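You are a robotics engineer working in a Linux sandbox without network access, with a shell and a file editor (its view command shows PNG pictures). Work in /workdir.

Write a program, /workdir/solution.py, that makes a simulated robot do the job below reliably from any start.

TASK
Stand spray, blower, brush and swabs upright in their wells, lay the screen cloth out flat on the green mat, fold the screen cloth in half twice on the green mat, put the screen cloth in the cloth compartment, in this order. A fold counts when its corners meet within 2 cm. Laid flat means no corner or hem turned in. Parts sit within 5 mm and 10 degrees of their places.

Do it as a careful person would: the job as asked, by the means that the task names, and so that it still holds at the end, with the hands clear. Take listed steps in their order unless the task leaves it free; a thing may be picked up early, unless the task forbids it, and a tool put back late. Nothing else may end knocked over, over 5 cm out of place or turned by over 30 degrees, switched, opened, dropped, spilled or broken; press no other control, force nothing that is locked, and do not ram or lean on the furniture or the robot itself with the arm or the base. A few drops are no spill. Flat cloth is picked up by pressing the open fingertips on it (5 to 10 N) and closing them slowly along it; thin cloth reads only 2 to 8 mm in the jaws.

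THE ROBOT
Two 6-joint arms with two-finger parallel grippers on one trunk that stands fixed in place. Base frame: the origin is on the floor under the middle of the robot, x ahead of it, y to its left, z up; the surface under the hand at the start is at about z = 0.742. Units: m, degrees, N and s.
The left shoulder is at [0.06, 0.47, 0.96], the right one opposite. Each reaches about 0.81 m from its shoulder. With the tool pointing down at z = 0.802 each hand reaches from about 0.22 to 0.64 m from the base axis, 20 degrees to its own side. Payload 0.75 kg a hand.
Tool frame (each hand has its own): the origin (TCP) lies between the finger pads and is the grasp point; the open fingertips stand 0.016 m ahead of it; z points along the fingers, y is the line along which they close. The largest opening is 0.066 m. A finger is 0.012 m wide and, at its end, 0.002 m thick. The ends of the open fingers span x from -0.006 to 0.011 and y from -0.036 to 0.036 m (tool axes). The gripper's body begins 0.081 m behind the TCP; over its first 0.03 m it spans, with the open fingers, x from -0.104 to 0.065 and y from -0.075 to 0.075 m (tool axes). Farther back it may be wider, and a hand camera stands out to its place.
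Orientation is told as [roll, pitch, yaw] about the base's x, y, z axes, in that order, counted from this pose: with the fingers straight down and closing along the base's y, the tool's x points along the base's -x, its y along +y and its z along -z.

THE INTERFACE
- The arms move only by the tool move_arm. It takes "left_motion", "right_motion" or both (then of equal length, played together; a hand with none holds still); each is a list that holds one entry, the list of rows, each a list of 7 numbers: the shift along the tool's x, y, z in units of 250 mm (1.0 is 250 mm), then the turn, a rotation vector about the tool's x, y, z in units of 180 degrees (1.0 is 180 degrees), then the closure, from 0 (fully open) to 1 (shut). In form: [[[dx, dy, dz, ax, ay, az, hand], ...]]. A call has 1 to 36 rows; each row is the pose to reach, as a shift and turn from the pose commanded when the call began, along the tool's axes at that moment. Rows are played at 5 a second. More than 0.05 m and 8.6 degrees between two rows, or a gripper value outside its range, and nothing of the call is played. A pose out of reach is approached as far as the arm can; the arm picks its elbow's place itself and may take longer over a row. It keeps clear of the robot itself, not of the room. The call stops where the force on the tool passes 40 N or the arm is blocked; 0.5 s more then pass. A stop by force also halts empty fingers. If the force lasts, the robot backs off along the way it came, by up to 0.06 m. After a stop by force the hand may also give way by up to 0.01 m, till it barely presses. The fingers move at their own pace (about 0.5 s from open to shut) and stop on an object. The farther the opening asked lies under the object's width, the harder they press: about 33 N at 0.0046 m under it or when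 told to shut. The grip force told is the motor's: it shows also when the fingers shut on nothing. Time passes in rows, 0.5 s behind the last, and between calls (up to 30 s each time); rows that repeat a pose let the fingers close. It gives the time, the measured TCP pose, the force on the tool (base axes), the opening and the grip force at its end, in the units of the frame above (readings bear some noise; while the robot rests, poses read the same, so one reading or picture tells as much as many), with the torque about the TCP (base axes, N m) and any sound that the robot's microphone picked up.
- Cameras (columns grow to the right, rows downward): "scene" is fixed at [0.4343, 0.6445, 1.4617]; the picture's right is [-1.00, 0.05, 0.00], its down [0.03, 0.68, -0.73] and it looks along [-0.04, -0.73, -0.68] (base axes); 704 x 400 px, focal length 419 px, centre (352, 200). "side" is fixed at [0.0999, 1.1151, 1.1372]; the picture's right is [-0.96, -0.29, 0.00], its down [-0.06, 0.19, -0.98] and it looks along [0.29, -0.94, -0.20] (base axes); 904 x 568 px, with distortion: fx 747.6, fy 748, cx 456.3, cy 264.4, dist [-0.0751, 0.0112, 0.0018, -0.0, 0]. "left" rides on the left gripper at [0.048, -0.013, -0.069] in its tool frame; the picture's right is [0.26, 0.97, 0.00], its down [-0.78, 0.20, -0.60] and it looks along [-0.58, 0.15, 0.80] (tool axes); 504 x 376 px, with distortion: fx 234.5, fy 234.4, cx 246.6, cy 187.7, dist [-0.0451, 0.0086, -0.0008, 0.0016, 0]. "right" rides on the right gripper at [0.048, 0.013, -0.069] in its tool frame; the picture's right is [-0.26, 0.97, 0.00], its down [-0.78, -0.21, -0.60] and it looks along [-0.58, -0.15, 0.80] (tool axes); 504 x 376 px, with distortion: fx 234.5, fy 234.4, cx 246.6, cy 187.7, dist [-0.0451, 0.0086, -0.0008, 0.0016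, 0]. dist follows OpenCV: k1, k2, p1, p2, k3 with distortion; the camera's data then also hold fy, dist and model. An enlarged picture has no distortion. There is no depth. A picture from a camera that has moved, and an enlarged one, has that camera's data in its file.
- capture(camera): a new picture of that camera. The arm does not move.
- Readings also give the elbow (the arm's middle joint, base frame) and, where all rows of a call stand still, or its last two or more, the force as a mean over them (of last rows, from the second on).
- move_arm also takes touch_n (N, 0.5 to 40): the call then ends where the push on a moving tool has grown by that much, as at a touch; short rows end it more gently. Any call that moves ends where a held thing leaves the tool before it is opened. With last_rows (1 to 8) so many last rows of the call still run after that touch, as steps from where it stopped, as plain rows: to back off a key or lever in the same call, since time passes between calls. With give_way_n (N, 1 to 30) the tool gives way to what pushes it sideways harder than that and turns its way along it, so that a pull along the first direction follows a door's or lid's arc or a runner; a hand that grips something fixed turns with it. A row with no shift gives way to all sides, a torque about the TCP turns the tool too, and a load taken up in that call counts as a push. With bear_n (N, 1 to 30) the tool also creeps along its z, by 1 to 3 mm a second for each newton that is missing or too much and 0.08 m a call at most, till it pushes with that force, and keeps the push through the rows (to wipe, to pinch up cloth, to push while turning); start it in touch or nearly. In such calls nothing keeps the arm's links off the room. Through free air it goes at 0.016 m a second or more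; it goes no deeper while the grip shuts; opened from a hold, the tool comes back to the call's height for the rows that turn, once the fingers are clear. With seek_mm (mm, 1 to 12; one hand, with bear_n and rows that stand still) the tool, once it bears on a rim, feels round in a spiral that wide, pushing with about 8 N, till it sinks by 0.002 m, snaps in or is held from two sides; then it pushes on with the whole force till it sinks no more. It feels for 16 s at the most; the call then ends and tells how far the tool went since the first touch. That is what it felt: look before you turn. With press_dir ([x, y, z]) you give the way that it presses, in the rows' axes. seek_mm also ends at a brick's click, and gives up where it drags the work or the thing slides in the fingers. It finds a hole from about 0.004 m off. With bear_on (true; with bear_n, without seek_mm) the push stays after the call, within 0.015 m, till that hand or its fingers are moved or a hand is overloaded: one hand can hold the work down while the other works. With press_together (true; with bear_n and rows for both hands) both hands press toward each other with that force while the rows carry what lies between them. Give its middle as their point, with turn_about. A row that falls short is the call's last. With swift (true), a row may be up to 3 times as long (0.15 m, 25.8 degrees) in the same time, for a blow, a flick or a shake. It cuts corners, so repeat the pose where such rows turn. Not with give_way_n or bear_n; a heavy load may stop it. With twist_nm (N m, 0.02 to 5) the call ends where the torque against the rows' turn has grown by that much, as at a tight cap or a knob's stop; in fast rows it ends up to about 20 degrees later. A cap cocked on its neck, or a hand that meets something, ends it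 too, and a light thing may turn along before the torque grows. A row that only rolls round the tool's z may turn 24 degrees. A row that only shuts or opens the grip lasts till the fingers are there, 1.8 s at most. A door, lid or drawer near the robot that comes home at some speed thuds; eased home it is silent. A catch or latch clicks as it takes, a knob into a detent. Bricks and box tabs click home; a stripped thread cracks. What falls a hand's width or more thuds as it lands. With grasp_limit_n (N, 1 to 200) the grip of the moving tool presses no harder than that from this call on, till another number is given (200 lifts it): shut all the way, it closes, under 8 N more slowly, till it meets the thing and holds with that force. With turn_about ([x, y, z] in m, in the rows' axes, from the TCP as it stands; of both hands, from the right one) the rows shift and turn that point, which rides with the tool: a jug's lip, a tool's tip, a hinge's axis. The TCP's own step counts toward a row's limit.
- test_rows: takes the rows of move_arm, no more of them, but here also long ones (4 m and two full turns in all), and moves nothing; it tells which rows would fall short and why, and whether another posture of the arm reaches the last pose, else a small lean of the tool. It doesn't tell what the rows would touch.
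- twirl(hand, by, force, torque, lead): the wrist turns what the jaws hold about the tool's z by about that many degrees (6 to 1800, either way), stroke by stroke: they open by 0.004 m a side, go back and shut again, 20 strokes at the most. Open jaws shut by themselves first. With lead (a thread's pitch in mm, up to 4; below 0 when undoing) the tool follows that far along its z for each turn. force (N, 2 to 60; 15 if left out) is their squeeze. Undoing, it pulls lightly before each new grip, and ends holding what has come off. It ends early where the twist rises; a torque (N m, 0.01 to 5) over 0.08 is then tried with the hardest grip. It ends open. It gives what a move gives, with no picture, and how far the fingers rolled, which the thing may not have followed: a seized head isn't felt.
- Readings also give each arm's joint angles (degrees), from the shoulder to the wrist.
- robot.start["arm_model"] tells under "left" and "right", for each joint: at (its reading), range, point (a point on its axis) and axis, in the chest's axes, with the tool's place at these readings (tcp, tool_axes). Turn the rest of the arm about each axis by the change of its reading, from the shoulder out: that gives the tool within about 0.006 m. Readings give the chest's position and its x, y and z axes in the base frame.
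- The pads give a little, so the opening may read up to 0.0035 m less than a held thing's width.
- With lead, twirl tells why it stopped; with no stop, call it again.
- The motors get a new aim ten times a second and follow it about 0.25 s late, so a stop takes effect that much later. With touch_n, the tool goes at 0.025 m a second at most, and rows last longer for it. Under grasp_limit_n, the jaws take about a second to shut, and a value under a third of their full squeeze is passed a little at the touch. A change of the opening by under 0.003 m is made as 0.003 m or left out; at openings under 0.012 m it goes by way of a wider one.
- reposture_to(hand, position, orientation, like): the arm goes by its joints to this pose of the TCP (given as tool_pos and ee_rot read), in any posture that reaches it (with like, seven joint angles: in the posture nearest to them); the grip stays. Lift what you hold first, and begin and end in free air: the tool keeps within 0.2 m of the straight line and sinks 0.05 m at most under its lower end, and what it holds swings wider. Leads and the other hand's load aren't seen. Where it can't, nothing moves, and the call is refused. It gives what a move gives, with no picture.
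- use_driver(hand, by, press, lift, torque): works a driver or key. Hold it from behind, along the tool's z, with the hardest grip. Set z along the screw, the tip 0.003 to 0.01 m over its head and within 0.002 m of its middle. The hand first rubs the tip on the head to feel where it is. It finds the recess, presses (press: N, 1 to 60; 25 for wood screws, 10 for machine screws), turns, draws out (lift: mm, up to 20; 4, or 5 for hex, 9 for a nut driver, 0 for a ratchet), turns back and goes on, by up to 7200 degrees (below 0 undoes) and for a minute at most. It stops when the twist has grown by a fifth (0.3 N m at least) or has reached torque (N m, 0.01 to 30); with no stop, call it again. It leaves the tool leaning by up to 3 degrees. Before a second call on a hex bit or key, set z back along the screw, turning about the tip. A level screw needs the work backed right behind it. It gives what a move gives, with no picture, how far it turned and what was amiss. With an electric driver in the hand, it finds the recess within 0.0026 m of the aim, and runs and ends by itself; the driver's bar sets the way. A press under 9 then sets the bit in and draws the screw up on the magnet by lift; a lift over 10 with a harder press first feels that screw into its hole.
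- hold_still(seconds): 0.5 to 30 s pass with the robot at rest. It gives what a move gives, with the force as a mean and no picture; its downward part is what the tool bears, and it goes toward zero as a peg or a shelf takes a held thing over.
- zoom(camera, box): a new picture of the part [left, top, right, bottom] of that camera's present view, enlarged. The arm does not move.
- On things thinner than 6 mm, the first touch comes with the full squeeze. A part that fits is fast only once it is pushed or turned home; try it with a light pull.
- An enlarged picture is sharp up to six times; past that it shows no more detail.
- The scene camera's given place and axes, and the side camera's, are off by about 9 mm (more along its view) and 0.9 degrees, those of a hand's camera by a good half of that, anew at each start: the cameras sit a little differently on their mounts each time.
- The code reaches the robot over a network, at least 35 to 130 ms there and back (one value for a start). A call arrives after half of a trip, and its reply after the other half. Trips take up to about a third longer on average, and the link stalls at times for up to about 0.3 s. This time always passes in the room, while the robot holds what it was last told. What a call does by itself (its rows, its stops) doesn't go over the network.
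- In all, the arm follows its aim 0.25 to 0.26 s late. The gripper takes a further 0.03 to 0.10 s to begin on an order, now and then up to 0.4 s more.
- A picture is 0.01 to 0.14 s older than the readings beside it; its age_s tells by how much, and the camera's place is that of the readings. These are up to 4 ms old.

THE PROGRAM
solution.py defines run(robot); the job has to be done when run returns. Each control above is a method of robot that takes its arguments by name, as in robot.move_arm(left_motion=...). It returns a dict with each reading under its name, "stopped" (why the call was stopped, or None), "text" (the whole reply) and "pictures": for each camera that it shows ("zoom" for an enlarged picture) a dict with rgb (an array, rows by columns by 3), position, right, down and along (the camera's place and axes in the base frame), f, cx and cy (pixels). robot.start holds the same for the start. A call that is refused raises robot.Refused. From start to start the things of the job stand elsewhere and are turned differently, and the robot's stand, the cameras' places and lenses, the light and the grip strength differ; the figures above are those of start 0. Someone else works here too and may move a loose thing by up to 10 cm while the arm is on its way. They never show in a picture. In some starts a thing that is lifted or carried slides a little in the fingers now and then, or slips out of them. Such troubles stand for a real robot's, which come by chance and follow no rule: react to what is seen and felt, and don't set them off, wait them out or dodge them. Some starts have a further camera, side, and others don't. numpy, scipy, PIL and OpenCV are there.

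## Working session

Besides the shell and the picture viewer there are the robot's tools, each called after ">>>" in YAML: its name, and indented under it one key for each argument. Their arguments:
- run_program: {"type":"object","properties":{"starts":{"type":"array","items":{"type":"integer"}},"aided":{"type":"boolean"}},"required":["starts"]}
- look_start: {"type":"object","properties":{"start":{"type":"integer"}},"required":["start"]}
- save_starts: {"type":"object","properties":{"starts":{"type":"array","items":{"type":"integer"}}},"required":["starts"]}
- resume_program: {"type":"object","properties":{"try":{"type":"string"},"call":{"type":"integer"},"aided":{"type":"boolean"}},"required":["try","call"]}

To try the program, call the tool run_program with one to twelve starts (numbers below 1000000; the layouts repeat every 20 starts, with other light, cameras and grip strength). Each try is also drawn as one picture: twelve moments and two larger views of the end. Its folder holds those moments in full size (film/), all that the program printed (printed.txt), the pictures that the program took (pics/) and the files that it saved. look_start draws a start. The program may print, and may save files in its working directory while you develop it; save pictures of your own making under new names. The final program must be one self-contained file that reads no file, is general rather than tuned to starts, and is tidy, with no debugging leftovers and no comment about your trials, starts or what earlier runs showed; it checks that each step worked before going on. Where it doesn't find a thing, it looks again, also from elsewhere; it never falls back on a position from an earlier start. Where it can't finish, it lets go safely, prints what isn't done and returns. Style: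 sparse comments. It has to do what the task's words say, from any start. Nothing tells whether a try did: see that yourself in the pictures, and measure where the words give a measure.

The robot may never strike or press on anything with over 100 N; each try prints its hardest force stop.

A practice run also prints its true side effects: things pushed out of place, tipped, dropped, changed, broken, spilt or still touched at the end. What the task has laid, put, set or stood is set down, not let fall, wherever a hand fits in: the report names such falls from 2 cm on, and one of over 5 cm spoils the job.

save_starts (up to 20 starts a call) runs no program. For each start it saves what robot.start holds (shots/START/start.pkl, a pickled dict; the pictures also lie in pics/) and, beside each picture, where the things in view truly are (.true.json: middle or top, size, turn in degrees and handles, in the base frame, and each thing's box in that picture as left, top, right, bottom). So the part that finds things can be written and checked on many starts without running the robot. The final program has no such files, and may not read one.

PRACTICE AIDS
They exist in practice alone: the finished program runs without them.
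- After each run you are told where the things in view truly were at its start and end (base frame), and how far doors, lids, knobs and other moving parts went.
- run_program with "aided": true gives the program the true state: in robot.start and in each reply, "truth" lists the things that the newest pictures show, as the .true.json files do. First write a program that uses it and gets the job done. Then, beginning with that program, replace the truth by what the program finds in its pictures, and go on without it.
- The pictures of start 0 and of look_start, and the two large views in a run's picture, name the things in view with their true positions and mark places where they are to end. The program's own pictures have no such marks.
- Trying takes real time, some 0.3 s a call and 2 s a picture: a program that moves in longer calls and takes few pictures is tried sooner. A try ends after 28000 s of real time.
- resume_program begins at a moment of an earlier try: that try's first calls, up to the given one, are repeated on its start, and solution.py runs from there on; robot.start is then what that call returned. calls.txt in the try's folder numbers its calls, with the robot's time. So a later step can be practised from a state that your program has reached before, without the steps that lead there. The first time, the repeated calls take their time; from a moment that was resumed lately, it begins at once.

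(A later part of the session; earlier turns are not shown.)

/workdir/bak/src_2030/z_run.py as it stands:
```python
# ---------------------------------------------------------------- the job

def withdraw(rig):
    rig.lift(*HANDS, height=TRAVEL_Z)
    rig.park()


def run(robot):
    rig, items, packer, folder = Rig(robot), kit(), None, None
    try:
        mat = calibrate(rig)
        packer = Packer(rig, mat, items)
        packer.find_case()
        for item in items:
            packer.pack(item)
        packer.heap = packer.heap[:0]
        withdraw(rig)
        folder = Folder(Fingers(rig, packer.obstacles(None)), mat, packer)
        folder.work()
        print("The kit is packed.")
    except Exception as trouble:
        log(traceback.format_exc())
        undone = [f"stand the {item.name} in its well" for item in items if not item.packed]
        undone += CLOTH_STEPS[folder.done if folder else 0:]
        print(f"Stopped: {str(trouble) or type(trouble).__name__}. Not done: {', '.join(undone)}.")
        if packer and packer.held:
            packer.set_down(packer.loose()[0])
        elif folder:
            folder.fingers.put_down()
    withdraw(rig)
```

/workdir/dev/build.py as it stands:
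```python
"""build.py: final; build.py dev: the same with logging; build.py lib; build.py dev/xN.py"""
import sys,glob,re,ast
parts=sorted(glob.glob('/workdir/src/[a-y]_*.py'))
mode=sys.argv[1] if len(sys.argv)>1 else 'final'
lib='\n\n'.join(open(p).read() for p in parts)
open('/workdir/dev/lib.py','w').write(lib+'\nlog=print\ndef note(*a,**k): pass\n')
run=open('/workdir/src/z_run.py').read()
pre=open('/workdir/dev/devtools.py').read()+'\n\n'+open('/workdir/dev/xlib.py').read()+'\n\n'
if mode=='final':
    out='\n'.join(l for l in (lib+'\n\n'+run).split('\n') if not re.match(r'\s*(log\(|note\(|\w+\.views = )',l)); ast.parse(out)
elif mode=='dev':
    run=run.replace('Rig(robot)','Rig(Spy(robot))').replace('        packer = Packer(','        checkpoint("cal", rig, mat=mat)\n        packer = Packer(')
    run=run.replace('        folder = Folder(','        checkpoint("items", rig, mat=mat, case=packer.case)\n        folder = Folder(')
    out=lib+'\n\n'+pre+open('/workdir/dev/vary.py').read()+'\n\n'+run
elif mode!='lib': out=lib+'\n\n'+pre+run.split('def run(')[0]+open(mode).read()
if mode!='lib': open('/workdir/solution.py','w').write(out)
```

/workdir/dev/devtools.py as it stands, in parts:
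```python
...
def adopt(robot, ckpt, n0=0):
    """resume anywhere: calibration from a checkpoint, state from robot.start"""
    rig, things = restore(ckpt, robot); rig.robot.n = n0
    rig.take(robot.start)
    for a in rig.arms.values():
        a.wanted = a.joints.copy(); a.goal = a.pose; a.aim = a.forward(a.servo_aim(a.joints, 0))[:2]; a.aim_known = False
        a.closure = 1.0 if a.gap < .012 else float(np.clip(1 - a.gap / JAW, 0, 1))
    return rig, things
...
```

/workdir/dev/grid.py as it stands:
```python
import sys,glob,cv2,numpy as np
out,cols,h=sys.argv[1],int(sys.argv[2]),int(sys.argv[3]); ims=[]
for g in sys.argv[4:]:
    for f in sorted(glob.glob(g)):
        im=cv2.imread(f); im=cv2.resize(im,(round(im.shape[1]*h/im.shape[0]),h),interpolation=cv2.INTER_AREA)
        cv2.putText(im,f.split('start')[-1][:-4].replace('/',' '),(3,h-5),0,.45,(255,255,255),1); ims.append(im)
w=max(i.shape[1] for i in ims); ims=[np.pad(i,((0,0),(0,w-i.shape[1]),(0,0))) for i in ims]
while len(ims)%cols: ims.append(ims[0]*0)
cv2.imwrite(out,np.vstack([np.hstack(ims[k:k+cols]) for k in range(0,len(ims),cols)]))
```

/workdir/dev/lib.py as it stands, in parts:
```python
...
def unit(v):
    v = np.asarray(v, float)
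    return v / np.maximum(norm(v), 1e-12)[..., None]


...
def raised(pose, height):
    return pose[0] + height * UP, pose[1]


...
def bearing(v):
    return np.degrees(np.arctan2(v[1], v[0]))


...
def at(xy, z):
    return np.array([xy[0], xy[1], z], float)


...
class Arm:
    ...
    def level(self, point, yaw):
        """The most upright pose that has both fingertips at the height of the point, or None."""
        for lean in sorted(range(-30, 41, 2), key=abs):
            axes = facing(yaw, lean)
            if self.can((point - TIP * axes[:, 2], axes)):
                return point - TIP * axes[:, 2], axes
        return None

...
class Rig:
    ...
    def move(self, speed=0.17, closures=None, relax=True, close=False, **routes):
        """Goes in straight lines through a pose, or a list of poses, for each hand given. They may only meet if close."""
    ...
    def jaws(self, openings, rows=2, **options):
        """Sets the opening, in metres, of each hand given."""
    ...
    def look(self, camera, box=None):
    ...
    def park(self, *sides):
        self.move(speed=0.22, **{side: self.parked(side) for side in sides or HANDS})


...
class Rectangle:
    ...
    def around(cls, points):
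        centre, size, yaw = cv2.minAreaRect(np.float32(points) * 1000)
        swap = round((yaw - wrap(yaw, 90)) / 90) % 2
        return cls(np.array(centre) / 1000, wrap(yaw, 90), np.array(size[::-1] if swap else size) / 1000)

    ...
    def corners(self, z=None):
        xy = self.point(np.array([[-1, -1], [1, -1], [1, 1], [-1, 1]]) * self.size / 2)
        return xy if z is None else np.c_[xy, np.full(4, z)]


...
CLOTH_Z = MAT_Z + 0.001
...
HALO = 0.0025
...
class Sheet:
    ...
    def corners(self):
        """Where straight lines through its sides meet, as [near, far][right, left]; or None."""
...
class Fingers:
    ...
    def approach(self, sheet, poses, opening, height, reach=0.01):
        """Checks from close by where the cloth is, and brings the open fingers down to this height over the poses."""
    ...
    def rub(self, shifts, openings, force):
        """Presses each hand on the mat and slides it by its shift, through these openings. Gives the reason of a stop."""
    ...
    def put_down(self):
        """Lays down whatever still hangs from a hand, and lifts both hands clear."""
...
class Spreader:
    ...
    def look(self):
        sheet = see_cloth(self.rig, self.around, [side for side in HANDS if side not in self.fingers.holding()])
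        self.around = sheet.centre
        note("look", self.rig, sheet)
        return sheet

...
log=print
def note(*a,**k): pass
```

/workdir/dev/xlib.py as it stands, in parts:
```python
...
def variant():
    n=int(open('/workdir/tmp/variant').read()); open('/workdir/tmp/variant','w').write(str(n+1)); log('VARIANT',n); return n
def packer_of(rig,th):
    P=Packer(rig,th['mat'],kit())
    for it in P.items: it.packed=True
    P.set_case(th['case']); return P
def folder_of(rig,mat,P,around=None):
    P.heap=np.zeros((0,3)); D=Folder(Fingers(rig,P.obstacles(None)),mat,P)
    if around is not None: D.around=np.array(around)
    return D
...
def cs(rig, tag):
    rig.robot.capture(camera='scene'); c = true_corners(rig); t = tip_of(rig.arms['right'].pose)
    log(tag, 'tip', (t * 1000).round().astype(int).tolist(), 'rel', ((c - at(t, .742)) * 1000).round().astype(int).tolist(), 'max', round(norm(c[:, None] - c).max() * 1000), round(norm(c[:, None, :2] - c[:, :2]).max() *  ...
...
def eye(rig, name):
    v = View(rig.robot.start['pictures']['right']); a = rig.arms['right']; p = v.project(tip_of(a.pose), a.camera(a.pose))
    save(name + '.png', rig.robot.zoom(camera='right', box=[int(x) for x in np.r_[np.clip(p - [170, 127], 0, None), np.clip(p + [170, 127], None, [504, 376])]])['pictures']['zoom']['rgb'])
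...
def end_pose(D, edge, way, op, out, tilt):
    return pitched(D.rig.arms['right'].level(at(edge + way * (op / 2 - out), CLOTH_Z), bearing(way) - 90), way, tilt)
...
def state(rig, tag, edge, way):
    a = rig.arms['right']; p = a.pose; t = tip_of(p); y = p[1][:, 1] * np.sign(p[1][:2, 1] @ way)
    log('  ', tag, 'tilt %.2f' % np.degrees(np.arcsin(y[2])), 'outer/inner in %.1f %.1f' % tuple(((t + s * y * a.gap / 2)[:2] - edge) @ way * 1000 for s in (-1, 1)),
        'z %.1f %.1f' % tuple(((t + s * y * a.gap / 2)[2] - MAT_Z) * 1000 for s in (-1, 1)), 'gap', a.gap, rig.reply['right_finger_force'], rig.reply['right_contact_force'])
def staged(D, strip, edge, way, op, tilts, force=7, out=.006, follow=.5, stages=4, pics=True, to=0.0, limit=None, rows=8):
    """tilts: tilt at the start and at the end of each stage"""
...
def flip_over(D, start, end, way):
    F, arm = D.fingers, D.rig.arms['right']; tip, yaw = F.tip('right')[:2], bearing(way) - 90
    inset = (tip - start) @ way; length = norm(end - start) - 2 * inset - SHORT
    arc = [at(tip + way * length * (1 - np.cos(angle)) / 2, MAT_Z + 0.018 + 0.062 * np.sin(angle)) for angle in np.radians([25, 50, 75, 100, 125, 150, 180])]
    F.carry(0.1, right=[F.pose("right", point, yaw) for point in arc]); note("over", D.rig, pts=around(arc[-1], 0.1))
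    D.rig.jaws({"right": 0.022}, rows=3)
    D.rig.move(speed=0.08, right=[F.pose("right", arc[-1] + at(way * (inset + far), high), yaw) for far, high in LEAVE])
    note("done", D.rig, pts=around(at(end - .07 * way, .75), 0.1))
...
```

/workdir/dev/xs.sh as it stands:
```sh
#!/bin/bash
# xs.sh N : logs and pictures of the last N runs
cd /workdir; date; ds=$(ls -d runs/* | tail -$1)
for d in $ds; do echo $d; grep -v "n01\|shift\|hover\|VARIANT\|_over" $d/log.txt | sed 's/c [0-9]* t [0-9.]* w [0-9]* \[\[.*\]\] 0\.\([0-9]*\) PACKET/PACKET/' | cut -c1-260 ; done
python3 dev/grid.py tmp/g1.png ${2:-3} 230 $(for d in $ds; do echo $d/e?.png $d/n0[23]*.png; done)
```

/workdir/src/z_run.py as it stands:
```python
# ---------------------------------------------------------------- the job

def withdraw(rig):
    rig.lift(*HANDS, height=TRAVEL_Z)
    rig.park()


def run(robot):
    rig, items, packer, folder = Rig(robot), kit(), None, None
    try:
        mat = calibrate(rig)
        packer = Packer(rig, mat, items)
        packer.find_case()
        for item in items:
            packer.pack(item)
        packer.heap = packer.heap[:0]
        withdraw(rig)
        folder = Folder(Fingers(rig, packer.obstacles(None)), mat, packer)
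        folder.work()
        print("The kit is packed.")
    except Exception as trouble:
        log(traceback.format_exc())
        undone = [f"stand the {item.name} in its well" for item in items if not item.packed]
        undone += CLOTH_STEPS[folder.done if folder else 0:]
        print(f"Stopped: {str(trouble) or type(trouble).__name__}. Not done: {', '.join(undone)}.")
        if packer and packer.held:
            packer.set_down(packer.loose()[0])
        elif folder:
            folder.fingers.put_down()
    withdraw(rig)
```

View /workdir/tmp/g1.png

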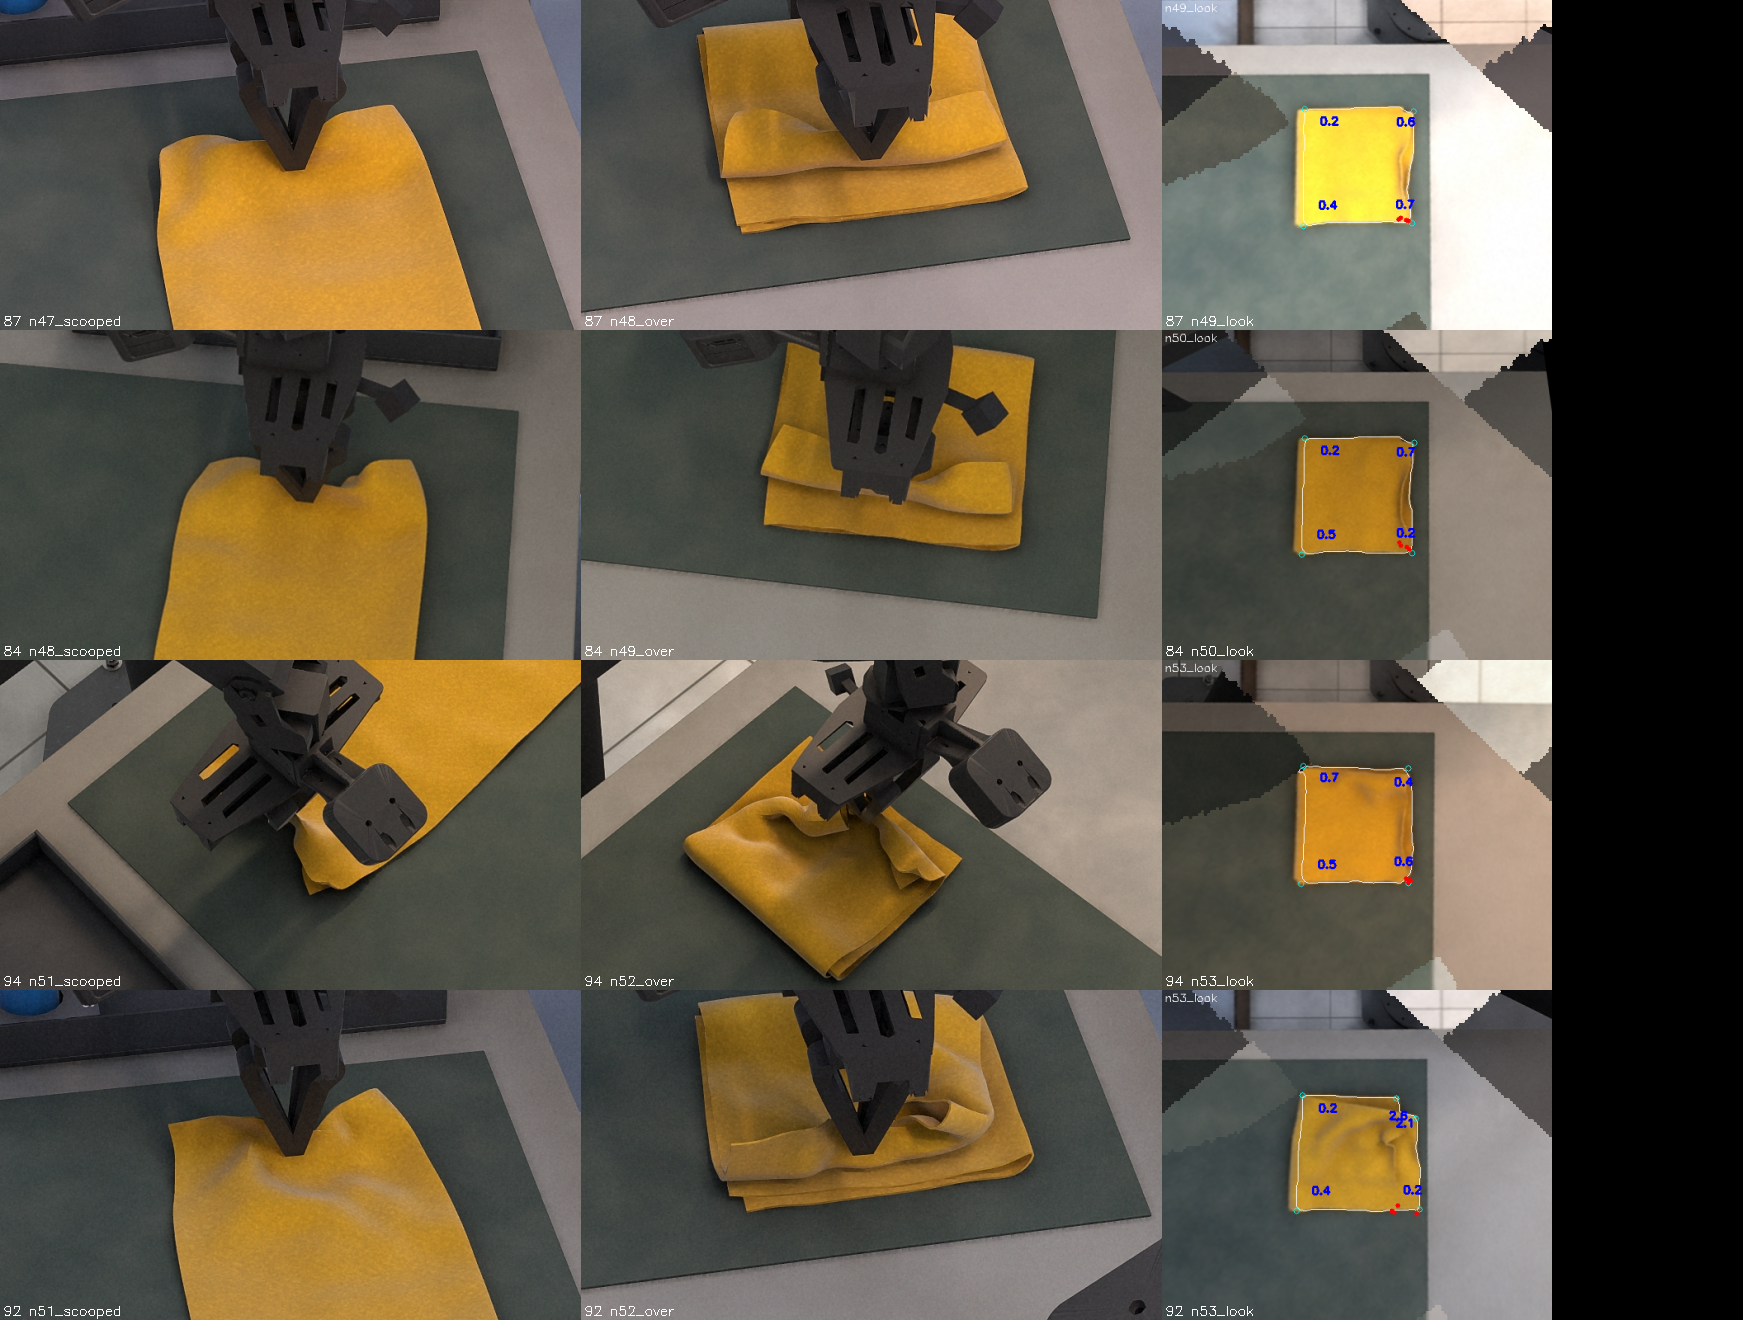

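```bash
cd /workdir; cat > dev/x41.py <<'E'
def run(robot):
  try:
    rig, th = adopt(robot, '/workdir/runs/082_start92/items.ckpt', 395); mat = th['mat']; P = packer_of(rig, th)
    D = folder_of(rig, mat, P, (.40, -.09)); v = variant(); F = D.fingers; a = rig.arms['right']
    strip = D.look(); start, end = strip.corners().mean(0); way = unit(end - start); rig.park('left'); edge = start + HALO * way
    if v < 2:
        op, s0 = [(.034, .046), (.036, .005)][v]
        F.approach(strip, {'right': end_pose(D, edge, way, op, -s0, 0)}, op, .002)
        F.rub({'right': way * op / 2}, np.linspace(op, 0, 7)[1:], 5); state(rig, 'pre', edge, way); eye(rig, 'e0')
        rig.move(speed=.06, right=[raised(a.goal, .004)]); rig.jaws({'right': .02}); rig.move(speed=.1, right=[raised(a.goal, .04)])
        rig.move(speed=.1, closures={'right': 0.0}, right=raised(end_pose(D, edge, way, .036, .006, 0), .03)); eye(rig, 'e1')
        staged(D, None, edge, way, .036, [2.5] * 2, stages=1, pics=False)
        flip_over(D, start, end, way)
    else:
        staged(D, strip, edge, way, .036, [1] * 2, stages=1, pics=False, force=10, limit=5)
        flip_over(D, start, end, way); F.put_down(); packet = D.look(); far = packet.corners()[1, 1]; log('corner', far)
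        spot = far - .005 * way - .025 * packet.box.axes[0]; op = .05
        F.approach(None, {'right': a.level(at(spot - way * op / 2, CLOTH_Z + .003), bearing(way) - 90)}, op, .004); eye(rig, 'e0')
        F.rub({'right': way * .011}, np.linspace(op, op - .02, 6)[1:], 4); eye(rig, 'e1'); cs(rig, 'slid')
        rig.move(speed=.06, right=[raised(a.goal, .004), raised(a.goal, .06)]); note('done', rig, pts=around(at(end - .07 * way, .75), 0.1))
  except Exception: log(traceback.format_exc())
E
sed -i 's#n0\[23\]#n0[2-6]#' dev/xs.sh; echo 0 > tmp/variant; python3 dev/build.py dev/x41.py
```

```text
(no output)
```

>>> resume_program:
  try: "082_start92"
  call: 395
  aided: true

```text
start 92: the program ran to its end; ended at 731 s after 33 calls; force stops 0; side effects: none; picture: runs/104_start92/film.png
truly, at the start (base frame, m): spray bottle middle [0.671, 0.18, 0.799], turned -5.0 degrees; air blower middle [0.531, 0.235, 0.802], turned -98.0 degrees; dust brush middle [0.54, 0.17, 0.795], turned -102.0 degrees; swab tube middle [0.41, 0.357, 0.784], turned 119.0 degrees; screen cloth middle [0.33, 0.152, 0.759], its own corners [[0.305, 0.256, 0.741], [0.335, 0.163, 0.741], [0.421, 0.034, 0.743], [0.272, 0.184, 0.772]], 20% lying open; green mat top [0.46, -0.12, 0.742], turned 90.0 degrees; cloth compartment top [0.386, -0.455, 0.744], turned -90.0 degrees; sound lead middle [0.376, 0.575, 0.743]; video plug middle [0.511, 0.671, 0.746], turned -90.0 degrees; sound plug middle [0.513, 0.604, 0.745], turned -90.0 degrees; sound plug middle [0.513, 0.546, 0.745], turned -90.0 degrees; network lead middle [0.376, 0.45, 0.743]; network plug middle [0.512, 0.479, 0.747], turned -90.0 degrees; network plug middle [0.512, 0.421, 0.747], turned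 -90.0 degrees
truly, at the end (base frame, m): spray bottle middle [0.523, -0.38, 0.803], turned -52.0 degrees; air blower middle [0.523, -0.436, 0.806], turned -113.0 degrees; dust brush middle [0.522, -0.489, 0.799], turned -120.0 degrees; swab tube middle [0.523, -0.533, 0.788], turned 78.0 degrees; screen cloth middle [0.396, -0.031, 0.749], its own corners [[0.454, 0.043, 0.743], [0.472, 0.037, 0.747], [0.487, 0.016, 0.743], [0.464, 0.026, 0.745]], 26% lying open; green mat top [0.46, -0.12, 0.742], turned 90.0 degrees; cloth compartment top [0.386, -0.455, 0.744], turned -90.0 degrees; sound lead middle [0.376, 0.575, 0.743]; network lead middle [0.376, 0.45, 0.743]; sound plug middle [0.513, 0.546, 0.745], turned -90.0 degrees; network plug middle [0.512, 0.479, 0.747], turned -90.0 degrees; sound plug middle [0.513, 0.604, 0.745], turned -90.0 degrees; network plug middle [0.512, 0.421, 0.747], turned -90.0 degrees; video plug middle [0.511, 0.671, 0.746], turned -90.0 degrees
```

>>> resume_program:
  try: "082_start92"
  call: 395
  aided: true

```text
start 92: the program ran to its end; ended at 734 s after 35 calls; force stops 0; side effects: none; picture: runs/105_start92/film.png
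truly, at the start (base frame, m): spray bottle middle [0.671, 0.18, 0.799], turned -5.0 degrees; air blower middle [0.531, 0.235, 0.802], turned -98.0 degrees; dust brush middle [0.54, 0.17, 0.795], turned -102.0 degrees; swab tube middle [0.41, 0.357, 0.784], turned 119.0 degrees; screen cloth middle [0.33, 0.152, 0.759], its own corners [[0.305, 0.256, 0.741], [0.335, 0.163, 0.741], [0.421, 0.034, 0.743], [0.272, 0.184, 0.772]], 20% lying open; green mat top [0.46, -0.12, 0.742], turned 90.0 degrees; cloth compartment top [0.386, -0.455, 0.744], turned -90.0 degrees; sound lead middle [0.376, 0.575, 0.743]; video plug middle [0.511, 0.671, 0.746], turned -90.0 degrees; sound plug middle [0.513, 0.604, 0.745], turned -90.0 degrees; sound plug middle [0.513, 0.546, 0.745], turned -90.0 degrees; network lead middle [0.376, 0.45, 0.743]; network plug middle [0.512, 0.479, 0.747], turned -90.0 degrees; network plug middle [0.512, 0.421, 0.747], turned -90.0 degrees
truly, at the end (base frame, m): spray bottle middle [0.523, -0.38, 0.803], turned -52.0 degrees; air blower middle [0.523, -0.436, 0.806], turned -113.0 degrees; dust brush middle [0.522, -0.489, 0.799], turned -120.0 degrees; swab tube middle [0.523, -0.533, 0.788], turned 78.0 degrees; screen cloth middle [0.4, -0.047, 0.749], its own corners [[0.459, 0.047, 0.743], [0.487, -0.124, 0.743], [0.462, 0.036, 0.748], [0.465, 0.04, 0.746]], 32% lying open; green mat top [0.46, -0.12, 0.742], turned 90.0 degrees; cloth compartment top [0.386, -0.455, 0.744], turned -90.0 degrees; sound lead middle [0.376, 0.575, 0.743]; network lead middle [0.376, 0.45, 0.743]; sound plug middle [0.513, 0.546, 0.745], turned -90.0 degrees; network plug middle [0.512, 0.479, 0.747], turned -90.0 degrees; sound plug middle [0.513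, 0.604, 0.745], turned -90.0 degrees; network plug middle [0.512, 0.421, 0.747], turned -90.0 degrees; video plug middle [0.511, 0.671, 0.746], turned -90.0 degrees
```

>>> resume_program:
  try: "082_start92"
  call: 395
  aided: true

```text
start 92: the program ran to its end; ended at 734 s after 37 calls; force stops 0; side effects: none; picture: runs/106_start92/film.png
truly, at the start (base frame, m): spray bottle middle [0.671, 0.18, 0.799], turned -5.0 degrees; air blower middle [0.531, 0.235, 0.802], turned -98.0 degrees; dust brush middle [0.54, 0.17, 0.795], turned -102.0 degrees; swab tube middle [0.41, 0.357, 0.784], turned 119.0 degrees; screen cloth middle [0.33, 0.152, 0.759], its own corners [[0.305, 0.256, 0.741], [0.335, 0.163, 0.741], [0.421, 0.034, 0.743], [0.272, 0.184, 0.772]], 20% lying open; green mat top [0.46, -0.12, 0.742], turned 90.0 degrees; cloth compartment top [0.386, -0.455, 0.744], turned -90.0 degrees; sound lead middle [0.376, 0.575, 0.743]; video plug middle [0.511, 0.671, 0.746], turned -90.0 degrees; sound plug middle [0.513, 0.604, 0.745], turned -90.0 degrees; sound plug middle [0.513, 0.546, 0.745], turned -90.0 degrees; network lead middle [0.376, 0.45, 0.743]; network plug middle [0.512, 0.479, 0.747], turned -90.0 degrees; network plug middle [0.512, 0.421, 0.747], turned -90.0 degrees
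truly, at the end (base frame, m): spray bottle middle [0.523, -0.38, 0.803], turned -52.0 degrees; air blower middle [0.523, -0.436, 0.806], turned -113.0 degrees; dust brush middle [0.522, -0.489, 0.799], turned -120.0 degrees; swab tube middle [0.523, -0.533, 0.788], turned 78.0 degrees; screen cloth middle [0.401, -0.039, 0.749], its own corners [[0.461, 0.049, 0.743], [0.495, -0.108, 0.743], [0.462, 0.057, 0.743], [0.467, 0.045, 0.746]], 32% lying open; green mat top [0.46, -0.12, 0.742], turned 90.0 degrees; cloth compartment top [0.386, -0.455, 0.744], turned -90.0 degrees; network plug middle [0.512, 0.421, 0.747], turned -90.0 degrees; network lead middle [0.376, 0.45, 0.743]
```

```bash
cd /workdir; dev/xs.sh 3 5
```

```text
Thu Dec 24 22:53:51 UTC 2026
runs/104_start92
   pre tilt 0.01 outer/inner in 70.9 77.8 z 1.4 1.4 gap 0.0069 21.3 [-10.2, -13.4, 10.4]
   press tilt 2.81 outer/inner in -3.9 31.0 z -0.7 1.1 gap 0.035 0.0 [-4.9, -2.5, 17.4]
   stage tilt 2.69 outer/inner in 22.2 26.9 z 1.3 1.5 gap 0.0047 5.3 [-9.6, -11.7, 11.4]
   up tilt 2.66 outer/inner in 22.2 25.8 z 14.8 15.0 gap 0.0036 2.7 [-1.9, -1.2, -0.4]
n03_done PACKET max 42 [[-15, 12, 1], [3, 7, 5], [18, -14, 1], [-5, -4, 3]] top 26 [0.066, 0.0224] 
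runs/105_start92
   pre tilt -0.15 outer/inner in 35.5 39.5 z 1.9 1.9 gap 0.004 3.1 [-9.7, -12.0, 9.8]
   press tilt 2.82 outer/inner in -4.7 30.9 z 0.0 1.8 gap 0.0356 0.1 [-9.6, -7.6, 17.3]
   stage tilt 2.59 outer/inner in 24.5 27.9 z 1.8 2.0 gap 0.0034 3.5 [-8.9, -11.0, 12.3]
   up tilt 2.47 outer/inner in 25.5 27.2 z 14.3 14.4 gap 0.0017 25.7 [5.0, 2.9, -2.6]
n03_done c 430 t 733.8 w 83 [[0.459, 0.047, 0.743], [0.487, -0.124, 0.743], [0.462, 0.036, 0.748], [0.465, 0.04, 0.746]] 0.32  [0.066, 0.0215] 
runs/106_start92
   press tilt 1.39 outer/inner in -2.7 32.4 z 0.0 0.9 gap 0.0352 0.0 [-6.0, -4.0, 20.6]
   stage tilt 1.17 outer/inner in 21.9 33.7 z 0.9 1.1 gap 0.0118 6.9 [-10.1, -11.9, 13.9]
   up tilt 0.87 outer/inner in 21.3 33.6 z 9.9 10.1 gap 0.0123 4.8 [-6.3, -5.5, -1.8]
n03_done c 415 t 714.2 w 48 [[0.46, 0.049, 0.743], [0.491, -0.12, 0.744], [0.466, 0.048, 0.746], [0.467, 0.044, 0.745]] 0.32  [0.066, 0.0224] 
n04_look c 422 t 720.8 w 55 [[0.46, 0.049, 0.743], [0.491, -0.12, 0.744], [0.466, 0.048, 0.746], [0.467, 0.044, 0.745]] 0.32  [0.066, 0.066] ('area 0.295', [0.167, 0.208])
corner [0.457 0.053]
slid tip [434, 32, 747] rel [[27, 15, 1], [60, -138, 1], [27, 23, 13], [32, 12, 7]] max 165 164 top 37 0.0283
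n05_done c 432 t 733.9 w 78 [[0.461, 0.049, 0.743], [0.495, -0.108, 0.743], [0.462, 0.057, 0.743], [0.467, 0.045, 0.746]] 0.32  [0.066, 0.0285] 
```

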